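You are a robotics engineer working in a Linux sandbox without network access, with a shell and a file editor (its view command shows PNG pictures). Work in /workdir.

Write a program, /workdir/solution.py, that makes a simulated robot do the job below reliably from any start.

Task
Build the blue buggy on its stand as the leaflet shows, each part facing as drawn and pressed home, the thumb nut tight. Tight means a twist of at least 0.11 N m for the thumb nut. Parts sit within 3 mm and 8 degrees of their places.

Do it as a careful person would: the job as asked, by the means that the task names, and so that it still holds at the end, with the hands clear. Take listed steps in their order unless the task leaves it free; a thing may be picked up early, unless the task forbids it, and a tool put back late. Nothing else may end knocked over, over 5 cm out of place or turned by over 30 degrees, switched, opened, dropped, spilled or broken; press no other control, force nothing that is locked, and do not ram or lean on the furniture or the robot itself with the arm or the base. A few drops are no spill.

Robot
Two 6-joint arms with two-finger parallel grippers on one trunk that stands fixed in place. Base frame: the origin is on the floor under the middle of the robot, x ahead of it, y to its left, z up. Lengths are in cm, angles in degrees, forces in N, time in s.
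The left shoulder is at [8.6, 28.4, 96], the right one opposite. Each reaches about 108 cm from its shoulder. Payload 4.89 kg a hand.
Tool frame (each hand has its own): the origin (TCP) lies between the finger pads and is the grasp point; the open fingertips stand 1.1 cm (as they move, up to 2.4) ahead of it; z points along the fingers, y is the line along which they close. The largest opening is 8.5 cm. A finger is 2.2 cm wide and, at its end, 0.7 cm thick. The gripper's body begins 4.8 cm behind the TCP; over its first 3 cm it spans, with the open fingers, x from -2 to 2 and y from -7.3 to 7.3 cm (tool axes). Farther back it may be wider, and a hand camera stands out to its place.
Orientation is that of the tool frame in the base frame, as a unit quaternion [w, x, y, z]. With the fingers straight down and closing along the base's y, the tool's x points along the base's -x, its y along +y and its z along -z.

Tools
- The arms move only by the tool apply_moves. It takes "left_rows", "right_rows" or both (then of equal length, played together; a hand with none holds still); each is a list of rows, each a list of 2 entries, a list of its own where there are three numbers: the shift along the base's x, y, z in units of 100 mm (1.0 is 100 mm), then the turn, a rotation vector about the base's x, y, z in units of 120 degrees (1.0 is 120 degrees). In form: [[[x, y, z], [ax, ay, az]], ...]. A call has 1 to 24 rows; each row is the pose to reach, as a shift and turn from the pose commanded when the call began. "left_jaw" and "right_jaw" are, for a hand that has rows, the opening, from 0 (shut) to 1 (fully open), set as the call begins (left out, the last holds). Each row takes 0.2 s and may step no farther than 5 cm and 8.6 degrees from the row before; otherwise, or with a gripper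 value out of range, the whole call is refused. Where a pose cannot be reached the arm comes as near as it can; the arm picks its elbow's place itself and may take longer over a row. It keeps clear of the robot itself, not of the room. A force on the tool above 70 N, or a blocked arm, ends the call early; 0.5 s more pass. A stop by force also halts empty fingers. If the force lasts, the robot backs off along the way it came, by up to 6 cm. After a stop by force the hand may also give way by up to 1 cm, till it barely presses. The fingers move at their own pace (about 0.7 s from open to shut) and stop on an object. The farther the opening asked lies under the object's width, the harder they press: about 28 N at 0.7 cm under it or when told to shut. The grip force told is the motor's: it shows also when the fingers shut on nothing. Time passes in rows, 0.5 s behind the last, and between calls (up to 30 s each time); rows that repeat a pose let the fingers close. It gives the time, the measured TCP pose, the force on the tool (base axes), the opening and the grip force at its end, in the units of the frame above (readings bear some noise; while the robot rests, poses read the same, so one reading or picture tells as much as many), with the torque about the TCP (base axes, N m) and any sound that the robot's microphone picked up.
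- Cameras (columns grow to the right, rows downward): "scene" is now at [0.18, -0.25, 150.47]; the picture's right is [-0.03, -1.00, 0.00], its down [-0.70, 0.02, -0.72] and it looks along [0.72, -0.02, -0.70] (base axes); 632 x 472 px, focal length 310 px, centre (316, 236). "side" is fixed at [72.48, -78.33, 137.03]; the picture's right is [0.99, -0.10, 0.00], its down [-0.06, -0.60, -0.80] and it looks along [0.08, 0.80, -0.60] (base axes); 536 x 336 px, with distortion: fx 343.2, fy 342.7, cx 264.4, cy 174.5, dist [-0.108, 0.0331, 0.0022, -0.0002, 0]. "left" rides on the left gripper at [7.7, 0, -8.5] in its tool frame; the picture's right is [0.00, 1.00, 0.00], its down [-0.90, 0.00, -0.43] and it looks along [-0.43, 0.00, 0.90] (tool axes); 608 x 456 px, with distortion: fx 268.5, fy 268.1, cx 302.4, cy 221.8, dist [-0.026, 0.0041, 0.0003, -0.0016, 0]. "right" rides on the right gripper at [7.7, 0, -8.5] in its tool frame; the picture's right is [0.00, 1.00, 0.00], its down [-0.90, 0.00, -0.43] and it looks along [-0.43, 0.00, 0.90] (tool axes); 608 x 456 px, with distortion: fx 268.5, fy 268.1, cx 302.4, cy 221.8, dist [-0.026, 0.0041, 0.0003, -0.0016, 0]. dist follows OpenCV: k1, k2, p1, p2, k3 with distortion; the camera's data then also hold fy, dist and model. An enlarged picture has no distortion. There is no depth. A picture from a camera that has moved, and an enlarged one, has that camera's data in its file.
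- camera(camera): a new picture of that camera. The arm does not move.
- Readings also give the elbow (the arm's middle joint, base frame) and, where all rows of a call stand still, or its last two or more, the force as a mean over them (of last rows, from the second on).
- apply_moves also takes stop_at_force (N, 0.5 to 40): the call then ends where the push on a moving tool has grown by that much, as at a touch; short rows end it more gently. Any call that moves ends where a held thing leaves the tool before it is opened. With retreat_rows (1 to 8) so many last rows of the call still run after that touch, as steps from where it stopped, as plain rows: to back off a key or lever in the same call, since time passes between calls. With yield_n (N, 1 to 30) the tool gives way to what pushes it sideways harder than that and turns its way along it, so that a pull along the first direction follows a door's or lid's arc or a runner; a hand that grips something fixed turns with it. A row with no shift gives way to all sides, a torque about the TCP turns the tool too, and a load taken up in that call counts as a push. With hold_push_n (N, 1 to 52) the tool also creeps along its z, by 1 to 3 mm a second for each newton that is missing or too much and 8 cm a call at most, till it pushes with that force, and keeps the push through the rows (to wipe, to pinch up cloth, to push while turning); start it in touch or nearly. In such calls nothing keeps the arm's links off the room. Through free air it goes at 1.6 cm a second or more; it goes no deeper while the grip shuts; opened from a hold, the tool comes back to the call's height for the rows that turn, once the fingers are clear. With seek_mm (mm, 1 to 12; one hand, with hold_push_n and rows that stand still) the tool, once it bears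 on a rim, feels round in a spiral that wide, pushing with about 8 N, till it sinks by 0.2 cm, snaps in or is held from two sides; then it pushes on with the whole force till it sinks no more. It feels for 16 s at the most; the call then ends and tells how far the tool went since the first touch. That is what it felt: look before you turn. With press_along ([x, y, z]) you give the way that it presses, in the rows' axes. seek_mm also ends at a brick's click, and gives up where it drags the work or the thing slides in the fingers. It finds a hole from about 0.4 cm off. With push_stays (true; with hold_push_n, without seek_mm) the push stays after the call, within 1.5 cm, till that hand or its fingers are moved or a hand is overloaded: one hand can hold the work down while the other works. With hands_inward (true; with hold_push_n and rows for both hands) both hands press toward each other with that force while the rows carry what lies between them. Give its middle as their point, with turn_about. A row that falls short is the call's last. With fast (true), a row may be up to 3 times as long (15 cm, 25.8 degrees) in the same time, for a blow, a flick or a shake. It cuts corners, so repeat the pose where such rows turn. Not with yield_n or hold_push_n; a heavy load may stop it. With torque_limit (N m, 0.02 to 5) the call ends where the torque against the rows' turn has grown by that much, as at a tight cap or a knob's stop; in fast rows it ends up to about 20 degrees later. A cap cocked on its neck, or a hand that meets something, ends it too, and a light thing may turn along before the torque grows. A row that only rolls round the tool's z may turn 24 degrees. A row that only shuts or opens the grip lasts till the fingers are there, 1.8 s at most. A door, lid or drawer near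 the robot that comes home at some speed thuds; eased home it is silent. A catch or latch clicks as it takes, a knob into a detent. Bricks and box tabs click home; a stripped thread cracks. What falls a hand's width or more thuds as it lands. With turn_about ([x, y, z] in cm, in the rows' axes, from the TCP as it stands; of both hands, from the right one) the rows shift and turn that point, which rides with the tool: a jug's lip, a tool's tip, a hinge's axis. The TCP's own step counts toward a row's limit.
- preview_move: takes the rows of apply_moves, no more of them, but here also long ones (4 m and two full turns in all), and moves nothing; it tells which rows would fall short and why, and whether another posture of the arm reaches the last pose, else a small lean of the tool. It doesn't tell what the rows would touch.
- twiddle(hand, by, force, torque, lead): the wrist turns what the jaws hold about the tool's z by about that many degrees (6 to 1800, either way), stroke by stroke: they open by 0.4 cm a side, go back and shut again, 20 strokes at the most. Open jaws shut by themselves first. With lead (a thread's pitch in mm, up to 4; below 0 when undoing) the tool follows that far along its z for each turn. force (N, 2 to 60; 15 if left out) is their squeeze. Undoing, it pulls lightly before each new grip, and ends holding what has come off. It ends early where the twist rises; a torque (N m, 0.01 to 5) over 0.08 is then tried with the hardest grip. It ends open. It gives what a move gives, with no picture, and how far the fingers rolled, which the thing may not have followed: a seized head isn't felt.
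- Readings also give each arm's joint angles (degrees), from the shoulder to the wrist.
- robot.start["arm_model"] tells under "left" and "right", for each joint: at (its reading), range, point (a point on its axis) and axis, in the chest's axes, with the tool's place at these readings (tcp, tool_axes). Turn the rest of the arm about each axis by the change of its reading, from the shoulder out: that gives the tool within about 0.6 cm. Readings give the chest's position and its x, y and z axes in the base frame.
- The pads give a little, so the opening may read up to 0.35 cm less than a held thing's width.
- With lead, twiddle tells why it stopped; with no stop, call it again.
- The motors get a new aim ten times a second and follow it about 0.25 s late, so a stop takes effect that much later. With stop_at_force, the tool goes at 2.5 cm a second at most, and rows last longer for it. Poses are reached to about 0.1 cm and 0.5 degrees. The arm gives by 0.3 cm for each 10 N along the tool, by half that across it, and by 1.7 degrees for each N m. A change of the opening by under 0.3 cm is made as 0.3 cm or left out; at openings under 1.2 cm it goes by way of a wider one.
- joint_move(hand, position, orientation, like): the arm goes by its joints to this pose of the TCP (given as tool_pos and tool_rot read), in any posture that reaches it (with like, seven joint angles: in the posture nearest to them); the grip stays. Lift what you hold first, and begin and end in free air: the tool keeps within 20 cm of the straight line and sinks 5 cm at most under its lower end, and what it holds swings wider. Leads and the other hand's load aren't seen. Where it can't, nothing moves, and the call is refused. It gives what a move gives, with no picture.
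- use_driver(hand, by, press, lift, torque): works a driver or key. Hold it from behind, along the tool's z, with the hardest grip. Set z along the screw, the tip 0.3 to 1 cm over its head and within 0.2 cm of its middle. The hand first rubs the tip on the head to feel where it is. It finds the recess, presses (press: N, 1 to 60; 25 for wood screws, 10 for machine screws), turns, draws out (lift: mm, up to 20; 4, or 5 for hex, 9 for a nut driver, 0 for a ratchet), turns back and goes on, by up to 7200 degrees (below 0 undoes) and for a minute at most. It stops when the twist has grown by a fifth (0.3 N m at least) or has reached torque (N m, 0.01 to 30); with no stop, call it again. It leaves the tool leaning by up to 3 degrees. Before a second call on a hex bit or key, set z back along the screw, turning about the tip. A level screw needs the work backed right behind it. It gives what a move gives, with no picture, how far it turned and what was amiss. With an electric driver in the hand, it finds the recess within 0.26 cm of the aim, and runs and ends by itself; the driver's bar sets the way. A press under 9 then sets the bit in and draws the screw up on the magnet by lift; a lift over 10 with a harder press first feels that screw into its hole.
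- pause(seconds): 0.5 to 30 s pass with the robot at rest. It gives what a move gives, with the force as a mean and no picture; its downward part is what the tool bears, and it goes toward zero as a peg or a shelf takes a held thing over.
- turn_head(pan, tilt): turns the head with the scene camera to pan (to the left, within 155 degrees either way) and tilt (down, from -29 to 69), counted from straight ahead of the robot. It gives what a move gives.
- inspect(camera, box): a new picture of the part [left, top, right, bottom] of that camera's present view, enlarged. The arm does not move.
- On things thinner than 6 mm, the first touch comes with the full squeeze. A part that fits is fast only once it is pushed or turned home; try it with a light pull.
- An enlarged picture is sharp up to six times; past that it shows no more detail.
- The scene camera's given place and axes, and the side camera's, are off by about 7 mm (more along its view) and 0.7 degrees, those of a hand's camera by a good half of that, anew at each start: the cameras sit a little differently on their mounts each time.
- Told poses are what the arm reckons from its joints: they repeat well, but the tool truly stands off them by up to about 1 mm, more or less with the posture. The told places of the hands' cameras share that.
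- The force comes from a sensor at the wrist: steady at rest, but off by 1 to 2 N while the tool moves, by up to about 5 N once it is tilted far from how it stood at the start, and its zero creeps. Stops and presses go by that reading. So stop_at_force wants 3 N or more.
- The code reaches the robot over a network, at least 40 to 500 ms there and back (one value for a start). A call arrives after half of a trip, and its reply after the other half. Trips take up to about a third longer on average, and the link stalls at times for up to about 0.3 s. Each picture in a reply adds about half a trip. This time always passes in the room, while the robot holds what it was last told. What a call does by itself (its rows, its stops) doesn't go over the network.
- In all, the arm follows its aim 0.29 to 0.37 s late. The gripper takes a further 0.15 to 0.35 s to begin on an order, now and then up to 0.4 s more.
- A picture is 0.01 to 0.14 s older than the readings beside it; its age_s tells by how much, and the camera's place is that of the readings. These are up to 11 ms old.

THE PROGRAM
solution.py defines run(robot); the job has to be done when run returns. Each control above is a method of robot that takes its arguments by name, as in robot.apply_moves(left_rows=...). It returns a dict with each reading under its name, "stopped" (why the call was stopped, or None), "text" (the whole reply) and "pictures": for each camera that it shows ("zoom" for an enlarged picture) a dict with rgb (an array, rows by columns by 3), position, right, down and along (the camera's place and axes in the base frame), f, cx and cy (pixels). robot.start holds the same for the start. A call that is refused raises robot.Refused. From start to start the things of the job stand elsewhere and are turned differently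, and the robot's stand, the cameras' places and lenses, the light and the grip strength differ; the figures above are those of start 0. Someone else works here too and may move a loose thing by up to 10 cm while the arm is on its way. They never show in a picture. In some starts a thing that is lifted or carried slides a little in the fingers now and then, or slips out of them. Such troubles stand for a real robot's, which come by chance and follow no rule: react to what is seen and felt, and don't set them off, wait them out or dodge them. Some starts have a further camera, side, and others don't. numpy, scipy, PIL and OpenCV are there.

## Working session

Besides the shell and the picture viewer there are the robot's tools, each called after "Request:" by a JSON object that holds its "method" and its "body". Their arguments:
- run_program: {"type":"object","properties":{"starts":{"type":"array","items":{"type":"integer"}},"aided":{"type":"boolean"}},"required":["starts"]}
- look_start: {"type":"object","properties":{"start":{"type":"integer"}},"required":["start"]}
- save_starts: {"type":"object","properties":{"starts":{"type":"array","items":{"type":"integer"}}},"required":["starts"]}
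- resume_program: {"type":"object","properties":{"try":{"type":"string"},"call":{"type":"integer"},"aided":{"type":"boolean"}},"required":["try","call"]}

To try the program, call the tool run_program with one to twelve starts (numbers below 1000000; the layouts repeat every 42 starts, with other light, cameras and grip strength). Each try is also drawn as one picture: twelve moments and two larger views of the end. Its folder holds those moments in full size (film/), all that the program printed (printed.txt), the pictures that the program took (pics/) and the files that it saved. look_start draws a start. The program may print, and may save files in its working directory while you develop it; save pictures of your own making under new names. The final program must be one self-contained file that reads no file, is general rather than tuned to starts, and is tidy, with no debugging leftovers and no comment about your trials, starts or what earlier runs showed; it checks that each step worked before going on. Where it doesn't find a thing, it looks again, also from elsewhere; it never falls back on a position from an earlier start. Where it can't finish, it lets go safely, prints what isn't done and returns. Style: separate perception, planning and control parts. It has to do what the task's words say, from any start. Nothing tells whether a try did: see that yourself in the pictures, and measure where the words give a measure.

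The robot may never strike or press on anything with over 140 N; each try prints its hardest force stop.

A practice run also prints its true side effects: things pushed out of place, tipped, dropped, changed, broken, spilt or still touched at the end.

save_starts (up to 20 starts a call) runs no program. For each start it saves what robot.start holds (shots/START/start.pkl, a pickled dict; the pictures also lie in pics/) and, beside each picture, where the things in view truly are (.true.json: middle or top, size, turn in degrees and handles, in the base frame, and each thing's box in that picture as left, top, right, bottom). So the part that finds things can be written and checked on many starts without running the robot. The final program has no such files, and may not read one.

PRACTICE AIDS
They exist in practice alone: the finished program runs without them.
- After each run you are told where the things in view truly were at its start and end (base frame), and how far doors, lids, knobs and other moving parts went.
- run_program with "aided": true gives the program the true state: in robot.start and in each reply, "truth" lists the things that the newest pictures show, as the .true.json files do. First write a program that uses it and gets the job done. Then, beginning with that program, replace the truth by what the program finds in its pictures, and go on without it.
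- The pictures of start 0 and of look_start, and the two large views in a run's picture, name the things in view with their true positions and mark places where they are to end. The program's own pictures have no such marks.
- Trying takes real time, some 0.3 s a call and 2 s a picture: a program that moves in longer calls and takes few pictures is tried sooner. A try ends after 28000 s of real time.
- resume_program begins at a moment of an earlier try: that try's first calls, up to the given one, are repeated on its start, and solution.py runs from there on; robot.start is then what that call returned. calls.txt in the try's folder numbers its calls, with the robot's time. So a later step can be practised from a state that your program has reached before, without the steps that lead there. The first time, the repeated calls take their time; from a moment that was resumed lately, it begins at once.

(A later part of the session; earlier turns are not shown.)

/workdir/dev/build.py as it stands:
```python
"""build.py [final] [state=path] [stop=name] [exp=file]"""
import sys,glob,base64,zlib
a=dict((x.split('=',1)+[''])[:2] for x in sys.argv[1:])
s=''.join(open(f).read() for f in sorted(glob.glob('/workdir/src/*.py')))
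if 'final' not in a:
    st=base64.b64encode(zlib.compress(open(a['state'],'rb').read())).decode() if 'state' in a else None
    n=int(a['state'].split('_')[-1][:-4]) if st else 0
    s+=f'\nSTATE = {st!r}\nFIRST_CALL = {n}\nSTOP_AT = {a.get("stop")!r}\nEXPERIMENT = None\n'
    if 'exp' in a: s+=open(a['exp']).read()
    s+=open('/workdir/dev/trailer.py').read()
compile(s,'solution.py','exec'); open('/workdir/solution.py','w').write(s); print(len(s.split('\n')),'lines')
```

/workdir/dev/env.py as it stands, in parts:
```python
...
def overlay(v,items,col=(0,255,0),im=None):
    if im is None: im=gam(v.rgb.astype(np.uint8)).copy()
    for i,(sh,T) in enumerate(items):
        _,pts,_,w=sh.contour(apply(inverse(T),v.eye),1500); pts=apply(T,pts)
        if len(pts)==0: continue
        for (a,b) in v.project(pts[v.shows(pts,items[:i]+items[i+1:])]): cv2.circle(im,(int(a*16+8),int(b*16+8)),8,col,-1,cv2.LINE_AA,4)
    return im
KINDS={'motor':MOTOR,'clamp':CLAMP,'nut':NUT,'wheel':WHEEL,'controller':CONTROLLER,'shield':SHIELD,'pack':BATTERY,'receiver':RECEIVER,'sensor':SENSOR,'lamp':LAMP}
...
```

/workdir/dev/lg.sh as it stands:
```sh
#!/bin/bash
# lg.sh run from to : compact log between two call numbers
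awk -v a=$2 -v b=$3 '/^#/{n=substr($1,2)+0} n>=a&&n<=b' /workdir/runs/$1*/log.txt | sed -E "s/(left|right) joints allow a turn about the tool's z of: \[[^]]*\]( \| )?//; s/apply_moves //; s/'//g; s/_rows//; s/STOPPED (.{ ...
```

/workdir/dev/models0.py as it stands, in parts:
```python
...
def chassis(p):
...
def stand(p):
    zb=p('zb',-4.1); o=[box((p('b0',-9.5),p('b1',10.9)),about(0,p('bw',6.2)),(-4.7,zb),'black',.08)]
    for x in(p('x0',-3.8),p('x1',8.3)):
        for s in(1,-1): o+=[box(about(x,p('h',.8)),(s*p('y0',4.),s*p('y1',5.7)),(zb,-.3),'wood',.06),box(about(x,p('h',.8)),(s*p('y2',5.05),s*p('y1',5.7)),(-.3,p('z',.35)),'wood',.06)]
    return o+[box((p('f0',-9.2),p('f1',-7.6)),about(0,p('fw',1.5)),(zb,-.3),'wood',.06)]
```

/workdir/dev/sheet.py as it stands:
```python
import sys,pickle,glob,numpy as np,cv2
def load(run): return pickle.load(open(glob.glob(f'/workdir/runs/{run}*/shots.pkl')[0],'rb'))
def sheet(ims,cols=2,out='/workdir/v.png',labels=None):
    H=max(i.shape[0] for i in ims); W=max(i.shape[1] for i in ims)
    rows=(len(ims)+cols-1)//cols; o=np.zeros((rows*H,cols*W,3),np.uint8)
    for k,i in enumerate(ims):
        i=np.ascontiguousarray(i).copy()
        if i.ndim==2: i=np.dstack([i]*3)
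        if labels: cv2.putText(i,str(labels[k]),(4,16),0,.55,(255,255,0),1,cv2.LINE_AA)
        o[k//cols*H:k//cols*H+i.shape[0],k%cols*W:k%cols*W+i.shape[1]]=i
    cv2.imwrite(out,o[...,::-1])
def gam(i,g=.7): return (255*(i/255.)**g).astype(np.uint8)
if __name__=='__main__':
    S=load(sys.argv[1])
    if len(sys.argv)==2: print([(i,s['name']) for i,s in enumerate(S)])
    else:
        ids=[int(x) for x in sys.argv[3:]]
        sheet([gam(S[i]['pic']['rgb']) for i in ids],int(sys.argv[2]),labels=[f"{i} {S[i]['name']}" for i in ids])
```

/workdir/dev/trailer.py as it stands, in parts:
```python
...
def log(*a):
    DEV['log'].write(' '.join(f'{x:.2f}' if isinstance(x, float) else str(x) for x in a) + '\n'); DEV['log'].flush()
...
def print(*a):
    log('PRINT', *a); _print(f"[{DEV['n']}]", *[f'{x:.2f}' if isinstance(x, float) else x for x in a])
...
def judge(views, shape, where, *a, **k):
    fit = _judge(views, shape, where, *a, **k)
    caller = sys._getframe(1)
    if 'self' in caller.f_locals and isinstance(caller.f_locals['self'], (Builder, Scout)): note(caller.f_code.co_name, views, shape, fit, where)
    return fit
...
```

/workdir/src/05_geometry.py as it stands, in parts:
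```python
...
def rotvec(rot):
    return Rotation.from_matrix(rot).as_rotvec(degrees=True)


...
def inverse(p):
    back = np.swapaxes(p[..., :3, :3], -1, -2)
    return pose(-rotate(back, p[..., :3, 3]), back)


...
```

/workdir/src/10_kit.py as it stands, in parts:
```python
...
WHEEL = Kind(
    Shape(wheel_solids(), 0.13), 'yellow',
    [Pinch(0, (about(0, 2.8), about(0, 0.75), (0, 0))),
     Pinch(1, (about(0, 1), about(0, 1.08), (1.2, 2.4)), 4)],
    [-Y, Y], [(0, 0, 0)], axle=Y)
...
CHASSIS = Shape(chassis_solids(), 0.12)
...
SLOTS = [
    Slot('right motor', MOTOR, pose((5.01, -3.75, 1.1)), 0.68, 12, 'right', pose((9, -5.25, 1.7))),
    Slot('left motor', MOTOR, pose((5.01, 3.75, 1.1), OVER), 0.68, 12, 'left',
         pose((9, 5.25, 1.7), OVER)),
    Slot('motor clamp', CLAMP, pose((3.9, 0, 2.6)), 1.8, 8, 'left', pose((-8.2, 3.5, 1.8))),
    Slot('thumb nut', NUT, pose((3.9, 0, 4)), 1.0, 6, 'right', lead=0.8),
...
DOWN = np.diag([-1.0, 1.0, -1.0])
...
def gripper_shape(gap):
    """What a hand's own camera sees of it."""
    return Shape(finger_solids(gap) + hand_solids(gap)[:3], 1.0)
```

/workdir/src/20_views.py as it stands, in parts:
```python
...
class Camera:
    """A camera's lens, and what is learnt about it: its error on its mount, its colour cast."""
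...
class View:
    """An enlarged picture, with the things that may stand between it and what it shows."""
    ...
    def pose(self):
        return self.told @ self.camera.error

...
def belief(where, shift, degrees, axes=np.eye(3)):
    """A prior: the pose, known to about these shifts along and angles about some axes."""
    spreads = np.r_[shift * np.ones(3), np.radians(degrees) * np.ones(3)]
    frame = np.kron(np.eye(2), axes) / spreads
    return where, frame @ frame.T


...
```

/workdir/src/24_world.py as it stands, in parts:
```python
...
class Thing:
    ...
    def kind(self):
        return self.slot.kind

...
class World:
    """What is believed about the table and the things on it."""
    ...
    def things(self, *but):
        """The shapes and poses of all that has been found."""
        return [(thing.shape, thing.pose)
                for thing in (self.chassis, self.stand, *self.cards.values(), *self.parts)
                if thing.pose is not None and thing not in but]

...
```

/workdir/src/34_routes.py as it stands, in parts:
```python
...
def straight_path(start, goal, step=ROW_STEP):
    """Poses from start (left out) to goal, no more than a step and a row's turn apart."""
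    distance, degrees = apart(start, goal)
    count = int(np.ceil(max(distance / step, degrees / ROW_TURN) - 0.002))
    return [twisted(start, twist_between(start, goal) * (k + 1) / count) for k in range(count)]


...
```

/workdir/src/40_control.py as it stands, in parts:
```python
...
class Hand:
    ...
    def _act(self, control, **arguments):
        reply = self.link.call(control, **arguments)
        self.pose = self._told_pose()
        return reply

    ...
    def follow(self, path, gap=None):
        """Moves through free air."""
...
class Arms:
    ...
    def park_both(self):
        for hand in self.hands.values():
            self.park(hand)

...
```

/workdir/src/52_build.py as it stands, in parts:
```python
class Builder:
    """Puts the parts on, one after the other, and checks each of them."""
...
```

```bash
cd /workdir && cat >> dev/env.py <<'EOF'
from PIL import Image
def looks(run):
    """the looks of a dev run as Views (with .n, .rec), and the fits"""
    d=glob.glob(f'/workdir/runs/{run}*')[0]; L,F=pickle.load(open(d+'/looks.pkl','rb'))
    files=sorted(glob.glob(d+'/pics/*_zoom.png'),key=lambda f:int(os.path.basename(f).split('_')[0]))[-len(L):]; out={}
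    for rec,f in zip(L,files):
        j=json.load(open(f[:-4]+'.json')); pic=dict(rgb=np.array(Image.open(f).convert('RGB')),f=rec['focal'],cx=rec['centre'][0]+.5,cy=rec['centre'][1]+.5,position=rec['told'][:3,3],right=rec['told'][:3,0],down=rec['told'][:3,1],along=rec['told'][:3,2])
        cam=Camera(pic); st=rec['state']
        cam.error,cam.white=(st['head'][1:] if rec['side']=='scene' else st['hands'][rec['side']][:2])
        v=View(pic,cam,[(gripper_shape(round(rec['gap'],1)),rec['tool'])] if rec['side']!='scene' else []); v.n=rec['n']; v.rec=rec; v.file=f; out[v.n]=v
    return out,F
def world_of(st):
    w=World(); w.chassis.pose,w.stand.pose,w.level,w.edge,w.bare_places=(st[k] for k in('chassis','stand','level','edge','bare'))
    for s,c in w.cards.items(): c.pose=st['cards'][s]
    for p,v in zip(w.parts,st['parts']): p.pose,p.fitted,p.doubtful=v
    return w
SHAPES={'chassis':CHASSIS,**{k:v.shape for k,v in KINDS.items()}}
EOF
cat > dev/show.py <<'EOF'
"""show.py RUN cols n n n ... : pictures with the fits drawn ; negative n = no overlay"""
import sys; sys.path.insert(0,'/workdir/dev')
from env import *
V,F=looks(sys.argv[1]); ims=[]; lab=[]
for n in map(int,sys.argv[3:]):
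    v=V[abs(n)]; items=[(SHAPES[s],T) for ns,s,l,T in F if n in ns and s in SHAPES]
    ims.append(overlay(v,items)); lab.append(str(n))
sheet(ims,int(sys.argv[2]),labels=lab)
EOF
python3 dev/show.py 013 2 219 225 233 236 -233 -236
```

```text
(no output)
```

View /workdir/v.png

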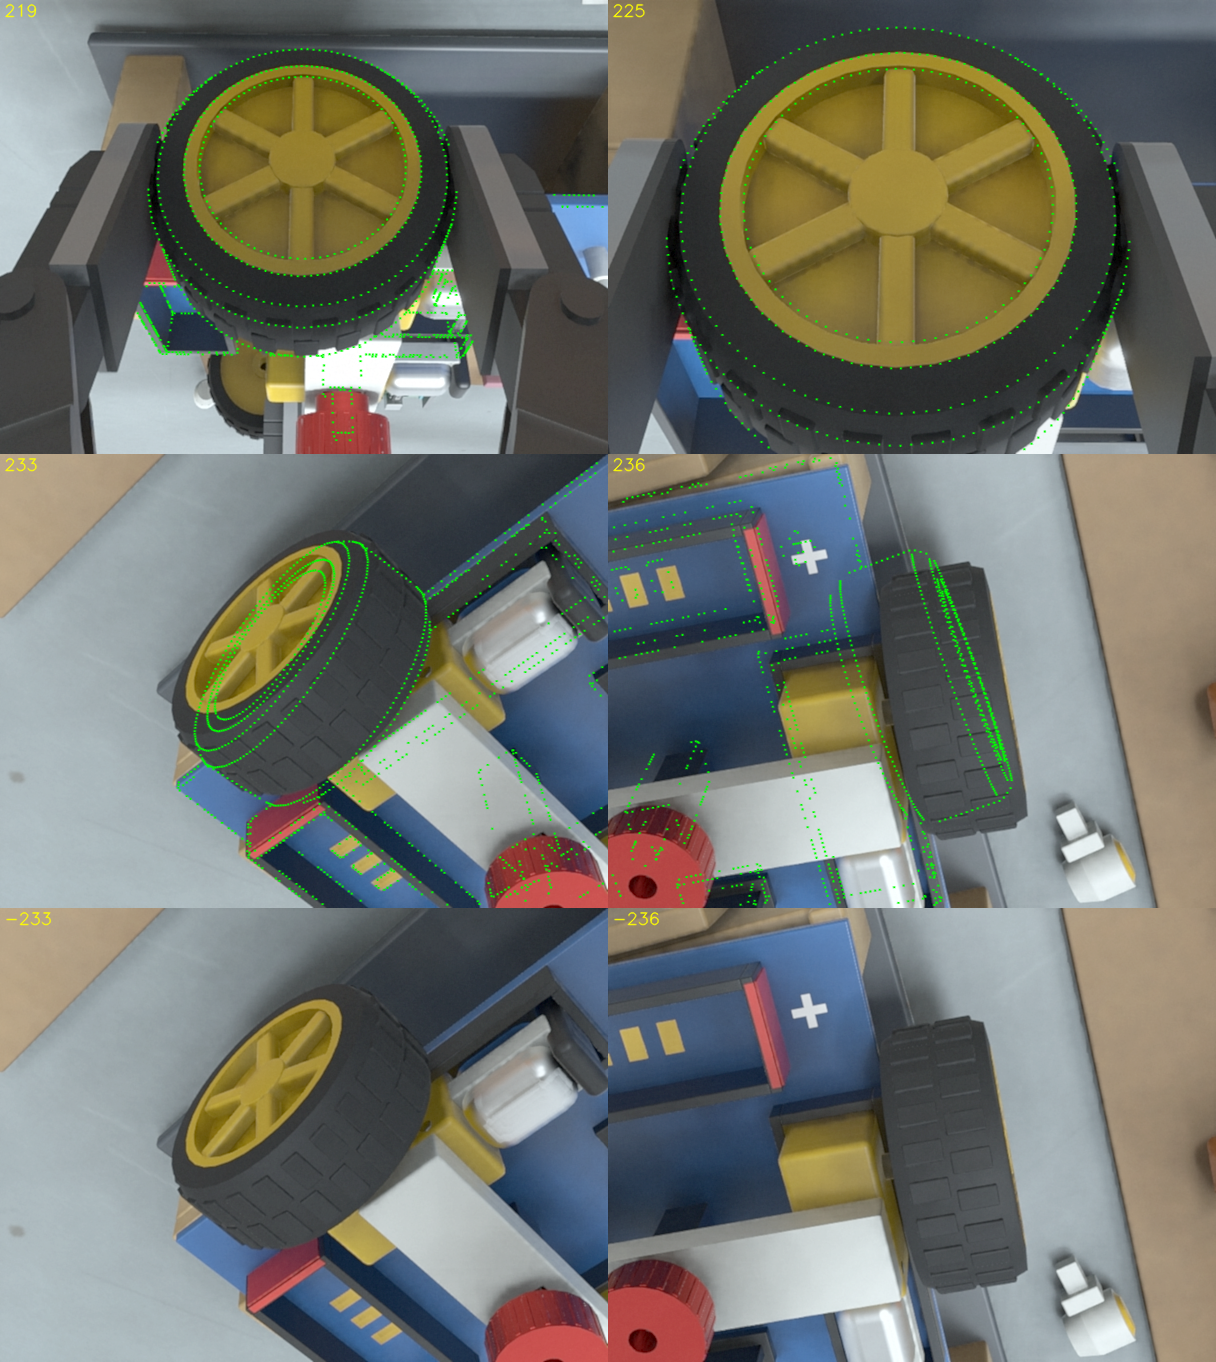

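```bash
cd /workdir && cat > dev/a1.py <<'EOF'
import sys; sys.path.insert(0,'/workdir/dev')
from env import *
V,F=looks('013')
w=world_of(V[219].rec['state']); print(w.chassis.pose[:3,3], rotvec(w.chassis.pose[:3,:3]))
print('tool225',V[225].rec['tool'][:3,3])
for ns in ((233,236),(238,240),(233,236,238,240)):
    vs=[V[n] for n in ns]
    ch=judge(vs,CHASSIS,w.chassis.pose,0.3,belief(w.chassis.pose,.5,2),w.things(w.chassis,w.parts[4]),1200)
    print(ns,'chassis',ch.pose[:3,3],rotvec(ch.pose[:3,:3]),ch.edges,ch.paint)
    wh=judge(vs,WHEEL.shape,ch.pose@SLOTS[4].place,0.3,None,w.things(w.parts[4]))
    print('wheel',(inverse(ch.pose)@wh.pose)[:3,3],(inverse(ch.pose)@wh.pose)[:3,1],wh.edges,wh.paint)
    for k in (0,2,3):
        f=judge(vs,SLOTS[k].kind.shape,ch.pose@SLOTS[k].place,0.3,None,w.things(w.parts[4],w.parts[k])+[(WHEEL.shape,wh.pose)])
        print(SLOTS[k].name,(inverse(ch.pose)@f.pose)[:3,3],f.edges,f.paint)
EOF
python3 dev/a1.py; dev/lg.sh 012 114 205
```

```text
[78.27 -5.04 78.64] [ 0.   -0.   -0.06]
tool225 [ 83.37 -11.38  81.22]
(233, 236) chassis [78.2  -4.95 79.07] [-0.96 -1.51 -3.17] 0.5234547363285283 0.6329957026961422
wheel [ 4.94 -6.27  1.15] [0.   1.   0.01] 0.6675636797469913 0.7053409254184846
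right motor [ 4.96 -3.76  1.12] 0.730620225635246 0.27505234767907605
motor clamp [ 3.85 -0.01  2.54] 0.8277443537200886 0.5103269597926161
thumb nut [3.86 0.01 4.  ] 0.8153211775265173 0.7890865404672699
(238, 240) chassis [78.24 -4.92 79.05] [-0.57 -1.78 -3.05] 0.6305764778272869 0.6880960241393455
wheel [ 4.97 -6.26  1.11] [ 0.01  1.   -0.01] 0.6511950016960055 0.7124174312308158
right motor [ 4.99 -3.76  1.1 ] 0.8082765111944702 0.35425045327027543
motor clamp [3.79 0.03 2.66] 0.8048059494511551 0.6717022796117508
thumb nut [ 3.9 -0.   4. ] 0.0 0.0
(233, 236, 238, 240) chassis [78.22 -4.93 79.04] [-1.02 -1.86 -3.17] 0.5367576344401512 0.6782012502959817
wheel [ 4.99 -6.27  1.09] [ 0.01  1.   -0.  ] 0.6080473767835098 0.7221058804333453
right motor [ 4.96 -3.77  1.13] 0.6759811068964892 0.3112168519882309
motor clamp [ 3.84 -0.01  2.56] 0.759796337193568 0.5889689404477072
thumb nut [ 3.86 -0.02  4.02] 0.8152527070789432 0.7912329418758732
#114 212.9 {right: 12, right_jaw: 0.4} -> [80.01, -27.81, 83.62] F[0.3, 0.4, 0.4] gap 3.45  
#115 215.3 {right: 8} -> [86.49, -30.31, 81.74] F[0.3, 1.3, 0.5] gap 3.45  
#116 None inspect {camera: right, box: [201, 162, 376, 293]}  
   FIT _pick motor [116] e0.82 p0.57 n283 [ 85.82 -30.97  75.73] up [-0.01  0.    1.  ] [-0.01 -0.01 -0.   -0.12  0.45  0.07]
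#117 216.6 {right: 2} -> [86.38, -30.3, 80.61] F[0.3, 0.4, 0.5] gap 3.45  
#118 218.6 {stop_at_force: 5, right: 6} -> [86.37, -30.31, 78.3] F[0.5, 0.5, 0.3] gap 3.45  
#119 220.1 {right: 1, right_jaw: 0.0} -> [86.37, -30.32, 78.31] F[0.6, 0.3, 0.5] gap 1.92  
#120 221.9 {right: 5} -> [86.36, -30.3, 81.74] F[0.5, 0.8, -0.5] gap 1.92  
#121 None inspect {camera: right, box: [187, 188, 384, 336]}  
   FIT find_in_hand motor [121] e0.80 p0.55 n211 [ 85.81 -30.95  79.15] up [-0. -0.  1.] [ 0.03 -0.01 -0.04 -0.18 -0.59 -0.23]
   PLACE slot=True [83.27 -8.79 79.74] up [0. 0. 1.] tilt 1
#122 223.5 {right: 2} -> [86.34, -30.33, 86.2] F[0.0, 1.4, -0.2] gap 1.92  
#123 225.5 {right: 6} -> [81.77, -8.79, 86.31] F[0.2, 0.4, 0.0] gap 1.92  
#124 226.8 {right: 3} -> [81.74, -8.77, 83.79] F[0.3, 0.2, 0.1] gap 1.92  
#125 None inspect {camera: right, box: [150, 143, 423, 348]}  
   FIT find_in_hand motor [125] e0.84 p0.50 n211 [81.18 -9.43 81.21] up [-0.01  0.    1.  ] [-0.    0.   -0.01 -0.09  0.38  0.05]
   FIT _sight chassis [125] e0.71 p0.67 n363 [78.25 -5.07 80.56] up [0. 0. 1.] [-0.01 -0.03  0.07  0.09 -0.02 -0.05]
#126 228.0 {right: 1} -> [81.62, -8.9, 83.54] F[0.3, 1.0, 0.2] gap 1.92  
#127 229.4 {stop_at_force: 4, right: 3} -> [81.75, -8.84, 83.21] F[0.2, 0.3, 0.2] gap 1.92  
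#128 247.1 {hold_push_n: 12, press_along: [0.0, 0.0, -1.0], seek_mm: 2, right: 2} -> [81.7, -8.94, 82.4] F[2.0, 2.9, 6.8] gap 1.89  the right tool went since the first touch: [-0.02, -0.1, 0.01]
#129 None inspect {camera: right, box: [138, 148, 438, 373]}  
   FIT find_in_hand motor [129] e0.81 p0.55 n195 [81.16 -9.56 79.86] up [ 0. -0.  1.] [-0.01  0.    0.01 -0.1  -0.02  0.09]
   FIT _sight chassis [129] e0.70 p0.71 n362 [78.31 -5.1  80.58] up [0. 0. 1.] [ 0.04 -0.06  0.09  0.08 -0.02 -0.08]
   MISFIT right motor [0.04 0.06 0.74] [-0.04 -0.02  0.04 -0.14 -0.07  0.72]
#130 249.2 {right: 1, right_jaw: 0.32} -> [81.69, -8.94, 82.41] F[0.2, 0.7, -0.1] gap 2.67  
#131 250.9 {right: 5} -> [81.5, -9.02, 85.56] F[-0.3, 0.8, -0.7] gap 2.67  
#132 252.1 {right: 1} -> [81.48, -9.04, 87.02] F[-0.3, 0.8, -1.0] gap 2.67  
#133 253.9 {right: 2, right_jaw: 1.0} -> [76.91, -9.56, 91.63] F[0.4, 1.0, -0.6] gap 8.49  
#134 None inspect {camera: right, box: [216, 160, 385, 287]}  
#135 257.3 {right: 12, right_jaw: 1.0} -> [81.15, -12.76, 91.62] F[-0.3, 0.6, 0.5] gap 8.49  
#136 258.7 {right: 3} -> [82.33, -13.76, 91.66] F[-0.8, 0.7, 0.1] gap 8.49  
#137 None inspect {camera: right, box: [217, 162, 385, 288]}  
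   FIT _check chassis [134, 137] e0.75 p0.75 n1315 [78.25 -5.11 80.55] up [-0. -0.  1.] [-0.01 -0.08  0.06 -0.03  0.08 -0.01]
   FIT _check motor [134, 137] e0.81 p0.72 n587 [81.14 -9.56 79.79] up [ 0. -0.  1.] [-0.02 -0.01 -0.07 -0.02 -0.17 -0.16]
   MISFIT right motor [-0.01  0.04  0.6 ] [-0.02 -0.02  0.   -0.05 -0.34  0.49]
PRINT right motor check -0.01 0.04 0.60 0.81 0.72
===== install left motor from call 137 real 403
   PICK left motor left cost 2.7 hold 0.9 w 1.90 open 3.4 tilt 0 at [-1.55  0.   -2.54]
#138 262.8 {right: 12, right_jaw: 1.0} -> [57.75, -41.52, 103.23] F[0.8, 0.6, 0.0] gap 8.49  
#139 264.2 {right: 3} -> [52.0, -47.99, 105.97] F[-0.4, 1.0, 0.4] gap 8.49  
#140 267.8 {left: 14, left_jaw: 0.4} -> [85.68, 19.8, 81.61] F[-0.5, 0.4, 0.1] gap 3.45  
#141 None inspect {camera: left, box: [232, 174, 398, 298]}  
   FIT _pick motor [141] e0.83 p0.56 n322 [85.22 20.5  75.61] up [-0. -0. -1.] [-0.02 -0.01  0.01  0.05  0.35  0.04]
#142 269.1 {left: 2} -> [85.81, 19.95, 80.58] F[-0.4, -0.1, 0.2] gap 3.45  
#143 271.3 {stop_at_force: 5, left: 7} -> [85.76, 19.8, 78.09] F[-0.1, 0.0, 0.1] gap 3.45  
#144 272.9 {left: 1, left_jaw: 0.0} -> [85.77, 19.82, 78.08] F[0.0, 0.3, 0.2] gap 1.92  
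#145 274.7 {left: 5} -> [85.76, 19.82, 81.66] F[0.0, 0.1, -0.7] gap 1.89  
#146 None inspect {camera: left, box: [225, 198, 409, 337]}  
   FIT find_in_hand motor [146] e0.76 p0.54 n197 [85.34 20.43 78.36] up [-0.04  0.02 -1.  ] [ 0.15 -0.03 -0.78 -1.91  2.    0.11]
   PLACE slot=True [83.28 -1.29 79.74] up [ 0. -0. -1.] tilt 3
#147 276.4 {left: 2} -> [85.75, 19.83, 86.18] F[-0.1, -0.1, -0.4] gap 1.89  
#148 278.4 {left: 6} -> [81.42, -1.37, 86.04] F[-0.3, -0.1, -0.2] gap 1.89  
#149 279.6 {left: 2} -> [81.51, -1.35, 84.56] F[0.1, 0.0, -0.3] gap 1.89  
#150 None inspect {camera: left, box: [190, 153, 436, 337]}  
   FIT find_in_hand motor [150] e0.74 p0.50 n210 [81.19 -0.66 81.29] up [-0.   -0.01 -1.  ] [-0.02  0.   -0.01  0.44  0.12 -0.29]
   FIT _sight chassis [150] e0.74 p0.63 n424 [78.27 -5.11 80.52] up [0. 0. 1.] [ 0.01 -0.08  0.03  0.   -0.02 -0.05]
#151 280.8 {left: 1} -> [81.53, -1.36, 84.26] F[-0.3, 0.2, -0.4] gap 1.89  
#152 282.3 {stop_at_force: 4, left: 4} -> [81.45, -1.46, 83.8] F[0.2, -0.3, 0.5] gap 1.89  
#153 300.3 {hold_push_n: 12, press_along: [0.0, 0.0, -1.0], seek_mm: 2, left: 2} -> [81.69, -1.25, 82.98] F[-5.5, -3.6, 8.1] gap 1.89  the left tool went since the first touch: [0.24, 0.2, -0.15]
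#154 None inspect {camera: left, box: [178, 157, 449, 361]}  
   FIT find_in_hand motor [154] e0.78 p0.57 n187 [81.29 -0.53 79.75] up [-0.04 -0.01 -1.  ] [-0.04  0.   -0.    0.02  1.42  0.21]
   FIT _sight chassis [154] e0.72 p0.65 n404 [78.22 -4.98 80.48] up [-0. -0.  1.] [-0.05  0.06 -0.01 -0.02  0.01  0.03]
   MISFIT left motor [0.02 0.17 2.5 ] [ 0.16  0.04 -0.07  0.43  2.46 -0.08]
#155 303.2 {left: 1, left_jaw: 0.32} -> [81.68, -1.26, 83.0] F[-0.3, 0.1, -0.3] gap 2.67  
#156 305.0 {left: 5} -> [81.9, -1.2, 86.04] F[-0.4, 0.2, -0.3] gap 2.67  
#157 307.2 {left: 3, left_jaw: 1.0} -> [77.01, -0.56, 91.45] F[0.2, 0.1, -0.4] gap 8.52  
#158 None inspect {camera: left, box: [222, 167, 385, 289]}  
#159 310.8 {left: 13, left_jaw: 1.0} -> [81.32, 3.8, 91.48] F[0.2, 0.1, 0.1] gap 8.52  
#160 None inspect {camera: left, box: [221, 167, 385, 289]}  
   FIT _check chassis [158, 160] e0.75 p0.73 n1316 [78.26 -4.98 80.46] up [0. 0. 1.] [-0.    0.06 -0.03  0.   -0.01  0.01]
   FIT _check motor [158, 160] e0.82 p0.70 n581 [81.21 -0.54 79.69] up [ 0.    0.01 -1.  ] [-0.08 -0.03  0.05 -0.94 -2.62 -0.36]
   MISFIT left motor [-0.01  0.06  0.69] [ 0.04  0.02 -0.   -0.52 -0.15 -0.43]
PRINT left motor check -0.01 0.06 0.69 0.82 0.70
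===== install motor clamp from call 160 real 493
   PICK motor clamp left cost 1.3 hold 0.0 w 2.00 open 3.5 tilt 0 at [ 0.   -0.   -1.93]
#161 315.5 {left: 6, left_jaw: 0.41} -> [70.1, 18.43, 81.18] F[-0.1, -0.3, -0.4] gap 3.57  
#162 None inspect {camera: left, box: [201, 170, 407, 324]}  
   FIT _pick clamp [162] e0.87 p0.56 n317 [70.1  18.37 75.71] up [-0. -0. -1.] [ 0.02  0.    0.03  0.01 -0.07  0.07]
#163 316.9 {left: 2} -> [70.15, 18.37, 80.02] F[0.0, 0.0, -0.1] gap 3.57  
#164 318.8 {stop_at_force: 5, left: 6} -> [70.14, 18.36, 77.65] F[-0.3, 0.1, -0.1] gap 3.57  
#165 320.2 {left: 1, left_jaw: 0.0} -> [70.13, 18.37, 77.65] F[-0.2, -0.1, 0.1] gap 2.01  
#166 321.9 {left: 5} -> [70.1, 18.38, 81.1] F[-0.2, 0.3, -0.5] gap 2.01  
#167 None inspect {camera: left, box: [186, 195, 422, 373]}  
   FIT find_in_hand clamp [167] e0.80 p0.34 n241 [70.07 18.39 79.18] up [-0. -0. -1.] [-0.01  0.01  0.02  0.22  0.08 -0.17]
   PLACE slot=True [82.17 -5.04 81.24] up [ 0. -0. -1.] tilt 0
#168 324.0 {left: 2} -> [70.07, 18.4, 87.13] F[-0.2, 0.3, -0.5] gap 2.01  
#169 326.4 {left: 8} -> [82.21, -5.1, 87.07] F[0.1, 0.0, 0.2] gap 2.01  
#170 327.6 {left: 2} -> [82.18, -4.97, 85.76] F[-0.2, -0.1, -0.2] gap 2.01  
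#171 None inspect {camera: left, box: [160, 149, 447, 364]}  
   FIT find_in_hand clamp [171] e0.83 p0.39 n297 [82.18 -4.96 83.81] up [ 0.  0. -1.] [ 0.    0.02  0.01 -0.13 -0.04  0.01]
   FIT _sight chassis [171] e0.75 p0.62 n598 [78.28 -4.95 80.49] up [0. 0. 1.] [ 0.02  0.09 -0.    0.07 -0.05  0.  ]
#172 328.8 {left: 1} -> [82.2, -4.93, 85.48] F[0.3, 0.2, 0.1] gap 2.01  
#173 330.1 {stop_at_force: 4, left: 3} -> [82.16, -5.06, 85.05] F[-0.1, -0.3, -0.1] gap 2.01  
#174 348.7 {hold_push_n: 8, press_along: [0.0, 0.0, -1.0], seek_mm: 2, left: 2} -> [82.28, -5.1, 83.14] F[0.4, 3.1, 7.1] gap 2.01  the left tool went since the first touch: [0.09, -0.07, 0.0]
#175 None inspect {camera: left, box: [132, 156, 471, 411]}  
   FIT find_in_hand clamp [175] e0.85 p0.35 n270 [82.28 -5.09 81.23] up [ 0. -0. -1.] [ 0.    0.01  0.01  0.07 -0.1   0.04]
   FIT _sight chassis [175] e0.72 p0.69 n606 [78.35 -5.04 80.52] up [0. 0. 1.] [ 0.09  0.    0.03  0.02 -0.06 -0.05]
   MISFIT motor clamp [-0.04  0.06  0.71] [ 0.03 -0.05 -0.04  0.11 -0.21 -0.66]
#176 351.1 {left: 1, left_jaw: 0.33} -> [82.28, -5.1, 83.15] F[-0.2, 0.1, -0.1] gap 2.85  
#177 352.9 {left: 5} -> [82.22, -5.21, 86.19] F[0.1, 0.1, -0.6] gap 2.85  
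#178 355.1 {left: 3, left_jaw: 1.0} -> [82.32, -0.77, 92.92] F[-0.1, 0.3, -0.1] gap 8.52  
#179 None inspect {camera: left, box: [208, 157, 398, 300]}  
#180 358.6 {left: 13, left_jaw: 1.0} -> [77.98, -5.04, 92.96] F[0.3, 0.4, -0.2] gap 8.52  
#181 None inspect {camera: left, box: [208, 156, 398, 299]}  
   FIT _check chassis [179, 181] e0.72 p0.68 n1242 [78.33 -5.09 80.46] up [ 0. -0.  1.] [ 0.06 -0.05 -0.03 -0.   -0.1  -0.08]
   FIT _check clamp [179, 181] e0.86 p0.78 n663 [82.26 -5.13 81.21] up [ 0.02 -0.   -1.  ] [-0.02 -0.04 -0.02 -0.12 -0.87 -0.  ]
   MISFIT motor clamp [-0.01  0.05  1.22] [ 0.04 -0.03 -0.01  0.02 -1.04 -0.64]
PRINT motor clamp check -0.01 0.05 1.22 0.86 0.78
===== install thumb nut from call 181 real 590
   PICK thumb nut right cost 2.1 hold 0.2 w 2.38 open 3.9 tilt 43 at [0.   0.   2.11]
#182 367.2 {left: 17, left_jaw: 1.0} -> [52.01, 48.02, 106.02] F[0.0, 0.1, 0.0] gap 8.52  
#183 370.2 {right: 11, right_jaw: 0.46} -> [64.72, -20.25, 80.25] F[0.1, 3.2, -1.8] gap 3.87  
#184 None inspect {camera: right, box: [245, 165, 357, 249]}  
   FIT _pick nut [184] e0.81 p0.69 n190 [ 66.29 -20.43  75.  ] up [-0.    0.69  0.72] [-0.03 -0.02 -0.04  0.09 -0.14  0.09]
#185 371.6 {right: 2} -> [64.69, -20.22, 79.12] F[1.0, 3.5, -2.3] gap 3.87  
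#186 373.8 {stop_at_force: 5, right: 7} -> [64.69, -20.25, 76.7] F[0.3, 2.8, -2.3] gap 3.87  
#187 375.1 {right: 1, right_jaw: 0.0} -> [64.69, -20.25, 76.7] F[0.5, 3.0, -2.0] gap 2.31  
#188 376.9 {right: 5} -> [64.7, -20.25, 80.22] F[0.2, 3.8, -2.4] gap 2.31  
#189 None inspect {camera: right, box: [248, 236, 350, 312]}  
   FIT find_in_hand nut [189] e0.90 p0.51 n148 [ 66.27 -20.45  78.51] up [-0.    0.68  0.73] [-0.   -0.   -0.03  0.02  0.14 -0.01]
   PLACE slot=True [82.17 -5.04 82.64] up [-0.  0.  1.] tilt 0
#190 379.9 {right: 2} -> [64.69, -20.25, 87.65] F[0.2, 3.0, -2.2] gap 2.31  
#191 382.7 {right: 10} -> [82.16, -4.99, 87.77] F[-0.6, 1.0, 0.9] gap 2.31  
#192 383.8 {right: 2} -> [82.19, -5.05, 86.65] F[0.2, 0.4, 0.5] gap 2.31  
#193 None inspect {camera: right, box: [209, 184, 391, 321]}  
   FIT find_in_hand nut [193] e0.86 p0.74 n146 [82.16 -5.04 84.27] up [ 0.01 -0.    1.  ] [ 0.   -0.   -0.   -0.05 -0.11  0.01]
   FIT _sight chassis [193] e0.67 p0.69 n256 [78.29 -5.09 80.54] up [0. 0. 1.] [ 0.02 -0.06  0.05  0.02 -0.02 -0.07]
#194 385.0 {right: 1} -> [82.2, -5.14, 86.23] F[0.2, 0.4, 0.2] gap 2.31  
#195 386.4 {stop_at_force: 4, right: 3} -> [82.26, -5.07, 85.97] F[-0.1, 0.3, -0.1] gap 2.31  
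#196 393.3 {hold_push_n: 6, press_along: [0.0, 0.0, -1.0], seek_mm: 2, right: 2} -> [82.11, -5.19, 85.36] F[0.4, 2.3, 0.5] gap 2.31 STOP stopped in row 2 (right hand): it sank and bears again, or is held from two sides; the commanded pose is now the measured one
#197 458.7 twiddle {hand: right, by: 1800, force: 20, torque: 0.17, lead: 0.8} -> [82.19, -5.1, 85.24] F[0.0, 0.9, 0.2] gap 3.51  fingers rolled: 1050.0 | strokes: 7
#198 522.7 twiddle {hand: right, by: 1800, force: 20, torque: 0.17, lead: 0.8} -> [82.18, -5.11, 85.06] F[-0.1, 0.4, -0.3] gap 3.48  fingers rolled: 900.0 | strokes: 6
#199 557.1 twiddle {hand: right, by: 1800, force: 20, torque: 0.17, lead: 0.8} -> [82.22, -5.06, 85.08] F[0.0, 1.2, -0.2] gap 3.48 STOP stopped: the twist at the wrist rose to the torque asked for
#200 558.9 {right: 5} -> [82.21, -5.05, 88.62] F[-0.6, -0.2, 0.2] gap 3.51  
#201 561.1 {right: 3, right_jaw: 1.0} -> [78.43, -7.23, 94.09] F[0.2, 2.1, 0.8] gap 8.52  
#202 None inspect {camera: right, box: [243, 181, 359, 268]}  
#203 564.5 {right: 12, right_jaw: 1.0} -> [81.88, -6.08, 94.69] F[-0.1, 1.3, -0.6] gap 8.52  
#204 566.2 {right: 5} -> [83.3, -5.76, 94.8] F[0.0, 1.1, 0.2] gap 8.52  
#205 None inspect {camera: right, box: [242, 180, 358, 267]}  
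   FIT _check chassis [202, 205] e0.67 p0.69 n603 [78.2  -5.14 80.57] up [ 0. -0.  1.] [-0.06 -0.11  0.08 -0.   -0.04  0.48]
   FIT _check nut [202, 205] e0.82 p0.73 n392 [82.11 -5.1  82.53] up [-0.01  0.    1.  ] [-0.05 -0.06  0.14  0.25  0.35  0.45]
   MISFIT thumb nut [0.05 0.02 0.47] [ 0.02  0.01  0.05  0.25  0.39 -0.  ]
PRINT thumb nut check 0.05 0.02 0.47 0.82 0.73
===== install right wheel from call 205 real 905
   PICK right wheel right cost 2.5 hold 0.4 w 5.60 open 7.1 tilt 23 at [ 0.   -0.85 -1.26]
```

```bash
cd /workdir && sed -n 218,226p runs/013_start4/calls.txt | cut -c1-600; grep -n "heard" runs/01[23]*/log.txt | cut -c1-330; grep -n "#22[3-7] " runs/013_start4/log.txt | cut -c1-500
```

```text
218 596.4 s apply_moves
219 596.5 s inspect
220 597.6 s apply_moves
221 598.6 s apply_moves
222 599.6 s apply_moves
223 602.6 s apply_moves
224 605.8 s apply_moves
225 605.9 s inspect
226 608.0 s apply_moves
runs/012_start4/log.txt:326:#222 604.2 apply_moves {'right_rows': 5} -> [85.88, -21.46, 89.1] F[0.6, 0.4, 0.6] gap 5.55  right joints allow a turn about the tool's z of: [260.0, -80.0] | heard: thud
runs/013_start4/log.txt:26:#224 605.8 apply_moves {'hold_push_n': 25, 'press_along': [0.0, 1.0, 0.0], 'right_rows': 12} -> [83.44, -11.42, 81.21] F[1.0, -24.0, 2.0] gap 5.55  right joints allow a turn about the tool's z of: [250.0, -90.0] | heard: snap
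25:#223 602.6 apply_moves {'stop_at_force': 4, 'right_rows': 11} -> [83.26, -12.2, 81.07] F[-0.3, -1.3, 1.4] gap 5.55 STOPPED stopped in row 11 (right hand): the force on the tool changed by as much as was asked; the commanded pose now lies on the row's line, as far along as the tool got right joints allow a turn about the tool's z of: [260.0, -90.0] | stopped in row 11 (right hand): the force on the tool changed by as much as was asked; the commanded pose now lies on the row's line, as far alon
26:#224 605.8 apply_moves {'hold_push_n': 25, 'press_along': [0.0, 1.0, 0.0], 'right_rows': 12} -> [83.44, -11.42, 81.21] F[1.0, -24.0, 2.0] gap 5.55  right joints allow a turn about the tool's z of: [250.0, -90.0] | heard: snap
27:#225 None inspect {'camera': 'right', 'box': [217, 223, 389, 352]}  
30:#226 608.0 apply_moves {'right_rows': 1, 'right_jaw': 0.75} -> [83.29, -10.65, 81.11] F[0.6, -8.0, 1.4] gap 6.45  right joints allow a turn about the tool's z of: [250.0, -90.0]
31:#227 609.8 apply_moves {'right_rows': 5} -> [83.23, -10.38, 84.64] F[0.5, 0.6, 0.8] gap 6.39  right joints allow a turn about the tool's z of: [250.0, -90.0]
```

```bash
cd /workdir && cat > dev/x_pos.py <<'EOF'
def experiment(robot):
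    b = Builder(robot); h = b.arms.hands['right']
    b.arms.park_both()
    h.follow(straight_path(h.pose, pose((80, -8, 95), DOWN)))
    cmd = np.zeros(3); p0 = h.pose[:3, 3].copy()
    def mv(shift, n=1, hold=0, **o):
        nonlocal cmd
        shift = np.array(shift, float)
        rows = [[list(shift * min(k + 1, n) / n / 10), [0, 0, 0]] for k in range(n + hold)]
        r = h._act('apply_moves', right_rows=rows, **o); cmd = cmd + shift
        e = h.pose[:3, 3] - p0 - cmd
        r2 = h._act('pause', seconds=0.7)
        log('MV', shift, n, hold, 'err', e, 'after pause', h.pose[:3, 3] - p0 - cmd, 'rot', rotvec(h.pose[:3, :3] @ DOWN.T))
        return r
    r = mv((0, 0, 0)); log('keys', list(r.keys()))
    for k in range(3):
        mv((0, 0, -1.2), 10, stop_at_force=4); mv((0, 0, 1.2), 2)
    for s in (0.05, 0.05, -0.05, -0.05, 0.1, -0.1, 0.2, -0.2):
        mv((0, s, 0))
    for s in (0.05, 0.05, -0.05, -0.05, 0.1, -0.1, 0.2, -0.2):
        mv((s, 0, 0))
    for s in ((3, 0, 0), (-3, 0, 0), (0, 3, 0), (0, -3, 0), (-2, -2, 0), (2, 2, 0)):
        mv(s, 2); mv((0, 0, -1.2), 10, stop_at_force=4); mv((0, 0, 1.2), 2)
    for s in ((3, 0, 0), (-3, 0, 0), (0, 3, 0), (0, -3, 0)):
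        mv(s, 2, 4)
EXPERIMENT = experiment
EOF
python3 dev/build.py exp=dev/x_pos.py
```

```text
2447 lines
```

Request:
{"method": "run_program", "body": {"starts": [4]}}

```text
start 4: the program ran to its end; ended at 133 s after 93 calls; force stops 0; side effects: none; picture: runs/014_start4/film.png
truly, at the start (base frame, cm): gear motor middle [85.2, 20.5, 75.7], turned 173.0 degrees; gear motor middle [85.9, -30.9, 75.7], turned 3.0 degrees; motor clamp middle [70.1, 18.4, 75.8], turned -91.0 degrees; buggy wheel middle [85.2, 10.1, 77.4], turned 4.0 degrees; head lamp middle [89.4, 24.4, 75.3], turned 170.0 degrees; buggy wheel middle [86.0, -20.5, 77.4], turned 4.0 degrees; head lamp middle [75.1, -13.5, 74.7], turned 14.0 degrees; thumb nut middle [66.4, -20.4, 75.0], turned 23.0 degrees; orange battery pack middle [78.5, -20.2, 76.0], turned -90.0 degrees; kit controller middle [77.5, 19.8, 76.2], turned -91.0 degrees; driver shield middle [79.2, -40.0, 75.1], turned 167.0 degrees; distance sensor middle [76.9, 10.3, 76.6], turned -91.0 degrees; plug-in receiver middle [65.9, -35.0, 74.7], turned 130.0 degrees; chassis parts card middle [78.2, 14.7, 75.1], turned -91.0 degrees; power parts card middle [79.0, -25.0, 74.8], turned -90.0 degrees; buggy chassis middle [78.3, -5.0, 79.8], turned -90.0 degrees
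truly, at the end (base frame, cm): gear motor middle [85.2, 20.5, 75.7], turned 173.0 degrees; gear motor middle [85.9, -30.9, 75.7], turned 3.0 degrees; motor clamp middle [70.1, 18.4, 75.8], turned -91.0 degrees; buggy wheel middle [85.2, 10.1, 77.4], turned 4.0 degrees; head lamp middle [89.4, 24.4, 75.3], turned 170.0 degrees; buggy wheel middle [86.0, -20.5, 77.4], turned 4.0 degrees; head lamp middle [75.1, -13.5, 74.7], turned 14.0 degrees; thumb nut middle [66.4, -20.4, 75.0], turned 23.0 degrees; orange battery pack middle [78.5, -20.2, 76.0], turned -90.0 degrees; kit controller middle [77.5, 19.8, 76.2], turned -91.0 degrees; driver shield middle [79.2, -40.0, 75.1], turned 167.0 degrees; distance sensor middle [76.9, 10.3, 76.6], turned -91.0 degrees; plug-in receiver middle [65.9, -35.0, 74.7], turned 130.0 degrees; buggy chassis middle [78.3, -5.0, 79.8], turned -90.0 degrees; build stand middle [79.0, -5.0, 76.5], turned -90.0 degrees; power parts card middle [79.0, -25.0, 74.8], turned -90.0 degrees
calls 93 pictures 0 real 103
```

```bash
cd /workdir && grep -E "^(MV|keys)" runs/014_start4/log.txt
```

```text
MV [0. 0. 0.] 1 0 err [ 0.   -0.01  0.02] after pause [-0.01 -0.01  0.02] rot [ 0.    0.11 -0.11]
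keys ['stopped', 'text', 'clock', 'left_tool_pos', 'left_tool_rot', 'left_ft_force', 'left_mean force', 'left_moment', 'left_finger_gap', 'left_grasp_force', 'left_joint angles', 'left_elbow', 'right_tool_pos', 'right_tool_rot', 'right_ft_force', 'right_mean force', 'right_moment', 'right_finger_gap', 'right_grasp_force', 'right_joint angles', 'right_elbow', "right joints allow a turn about the tool's z of", 'chest position', 'chest axes', 'head pan, tilt', 'pictures']
MV [ 0.   0.  -1.2] 10 0 err [ 0.03  0.01 -0.  ] after pause [0.03 0.   0.02] rot [ 0.    0.11 -0.11]
MV [0.  0.  1.2] 2 0 err [0.04 0.02 0.03] after pause [0.05 0.02 0.02] rot [ 0.    0.11 -0.11]
MV [ 0.   0.  -1.2] 10 0 err [0.04 0.02 0.05] after pause [0.04 0.02 0.07] rot [ 0.    0.11 -0.11]
MV [0.  0.  1.2] 2 0 err [ 0.03 -0.01  0.01] after pause [ 0.04 -0.01  0.  ] rot [ 0.    0.11 -0.11]
MV [ 0.   0.  -1.2] 10 0 err [ 0.01 -0.01  0.03] after pause [ 0.01 -0.01  0.05] rot [ 0.    0.11 -0.11]
MV [0.  0.  1.2] 2 0 err [ 0.03 -0.01 -0.01] after pause [ 0.03 -0.01 -0.02] rot [ 0.    0.11 -0.11]
MV [0.   0.05 0.  ] 1 0 err [ 0.05  0.06 -0.02] after pause [ 0.06  0.06 -0.02] rot [ 0.    0.11 -0.11]
MV [0.   0.05 0.  ] 1 0 err [ 0.06  0.01 -0.02] after pause [ 0.06  0.01 -0.02] rot [ 0.    0.11 -0.11]
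MV [ 0.   -0.05  0.  ] 1 0 err [ 0.06  0.06 -0.02] after pause [ 0.06  0.06 -0.02] rot [ 0.    0.11 -0.11]
MV [ 0.   -0.05  0.  ] 1 0 err [ 0.04 -0.01  0.02] after pause [ 0.03 -0.01  0.01] rot [ 0.    0.11 -0.11]
MV [0.  0.1 0. ] 1 0 err [ 0.05 -0.01 -0.01] after pause [ 0.06 -0.01 -0.01] rot [ 0.    0.11 -0.11]
MV [ 0.  -0.1  0. ] 1 0 err [ 0.05 -0.02  0.01] after pause [ 0.04 -0.02  0.01] rot [ 0.    0.11 -0.11]
MV [0.  0.2 0. ] 1 0 err [0.06 0.   0.  ] after pause [0.06 0.   0.  ] rot [ 0.    0.11 -0.11]
MV [ 0.  -0.2  0. ] 1 0 err [0.03 0.01 0.  ] after pause [ 0.02  0.01 -0.01] rot [ 0.    0.11 -0.11]
MV [0.05 0.   0.  ] 1 0 err [-0.03  0.01 -0.01] after pause [-0.03  0.01  0.  ] rot [ 0.    0.11 -0.11]
MV [0.05 0.   0.  ] 1 0 err [ 0.02 -0.03  0.  ] after pause [ 0.02 -0.03  0.01] rot [ 0.    0.11 -0.11]
MV [-0.05  0.    0.  ] 1 0 err [-0.   -0.01  0.01] after pause [-0.01 -0.01  0.  ] rot [ 0.    0.11 -0.11]
MV [-0.05  0.    0.  ] 1 0 err [ 0.04 -0.01  0.  ] after pause [ 0.04 -0.01  0.  ] rot [ 0.    0.11 -0.11]
MV [0.1 0.  0. ] 1 0 err [ 0.02 -0.03  0.01] after pause [ 0.02 -0.03  0.02] rot [ 0.    0.11 -0.11]
MV [-0.1  0.   0. ] 1 0 err [0.04 0.02 0.02] after pause [0.04 0.02 0.01] rot [ 0.    0.11 -0.11]
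MV [0.2 0.  0. ] 1 0 err [ 0.03 -0.03  0.01] after pause [ 0.03 -0.03  0.02] rot [ 0.    0.11 -0.11]
MV [-0.2  0.   0. ] 1 0 err [0.05 0.   0.02] after pause [ 0.04 -0.01  0.  ] rot [ 0.    0.11 -0.11]
MV [3. 0. 0.] 2 0 err [0.03 0.05 0.05] after pause [0.01 0.02 0.01] rot [ 0.    0.11 -0.11]
MV [ 0.   0.  -1.2] 10 0 err [0.03 0.04 0.01] after pause [0.03 0.04 0.02] rot [ 0.    0.11 -0.11]
MV [0.  0.  1.2] 2 0 err [0.03 0.03 0.11] after pause [0.03 0.03 0.09] rot [ 0.    0.11 -0.11]
MV [-3.  0.  0.] 2 0 err [ 0.07 -0.03  0.02] after pause [ 0.06 -0.01  0.02] rot [ 0.    0.11 -0.11]
MV [ 0.   0.  -1.2] 10 0 err [0.05 0.   0.02] after pause [ 0.05 -0.01  0.04] rot [ 0.    0.11 -0.11]
MV [0.  0.  1.2] 2 0 err [-0.03 -0.01  0.  ] after pause [-0.03  0.   -0.02] rot [ 0.    0.11 -0.11]
MV [0. 3. 0.] 2 0 err [0.03 0.   0.  ] after pause [0.02 0.01 0.01] rot [ 0.    0.11 -0.11]
MV [ 0.   0.  -1.2] 10 0 err [0.04 0.   0.02] after pause [0.04 0.   0.03] rot [ 0.    0.11 -0.11]
MV [0.  0.  1.2] 2 0 err [0.01 0.   0.07] after pause [0.01 0.   0.05] rot [ 0.    0.11 -0.11]
MV [ 0. -3.  0.] 2 0 err [0.04 0.02 0.05] after pause [0.04 0.02 0.03] rot [ 0.    0.11 -0.11]
MV [ 0.   0.  -1.2] 10 0 err [0.04 0.03 0.04] after pause [0.04 0.03 0.06] rot [ 0.    0.11 -0.11]
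MV [0.  0.  1.2] 2 0 err [0.05 0.02 0.  ] after pause [ 0.06  0.02 -0.02] rot [ 0.    0.11 -0.11]
MV [-2. -2.  0.] 2 0 err [0.02 0.03 0.  ] after pause [0.   0.03 0.01] rot [ 0.    0.11 -0.11]
MV [ 0.   0.  -1.2] 10 0 err [-0.02  0.01  0.05] after pause [-0.02  0.01  0.06] rot [ 0.    0.11 -0.11]
MV [0.  0.  1.2] 2 0 err [0.   0.01 0.07] after pause [0.   0.01 0.05] rot [ 0.    0.11 -0.11]
MV [2. 2. 0.] 2 0 err [-0.03  0.01  0.08] after pause [-0.03  0.02  0.08] rot [ 0.    0.11 -0.11]
MV [ 0.   0.  -1.2] 10 0 err [0.02 0.02 0.05] after pause [0.02 0.02 0.06] rot [ 0.    0.11 -0.11]
MV [0.  0.  1.2] 2 0 err [0.03 0.02 0.04] after pause [0.03 0.02 0.02] rot [ 0.    0.11 -0.11]
MV [3. 0. 0.] 2 4 err [-0.01  0.05  0.03] after pause [-0.01  0.05  0.03] rot [ 0.    0.11 -0.11]
MV [-3.  0.  0.] 2 4 err [ 0.02 -0.02  0.01] after pause [ 0.02 -0.02  0.01] rot [ 0.    0.11 -0.11]
MV [0. 3. 0.] 2 4 err [ 0.   -0.02  0.01] after pause [ 0.   -0.02  0.01] rot [ 0.    0.11 -0.11]
MV [ 0. -3.  0.] 2 4 err [0.02 0.03 0.05] after pause [0.02 0.03 0.05] rot [ 0.    0.11 -0.11]
```

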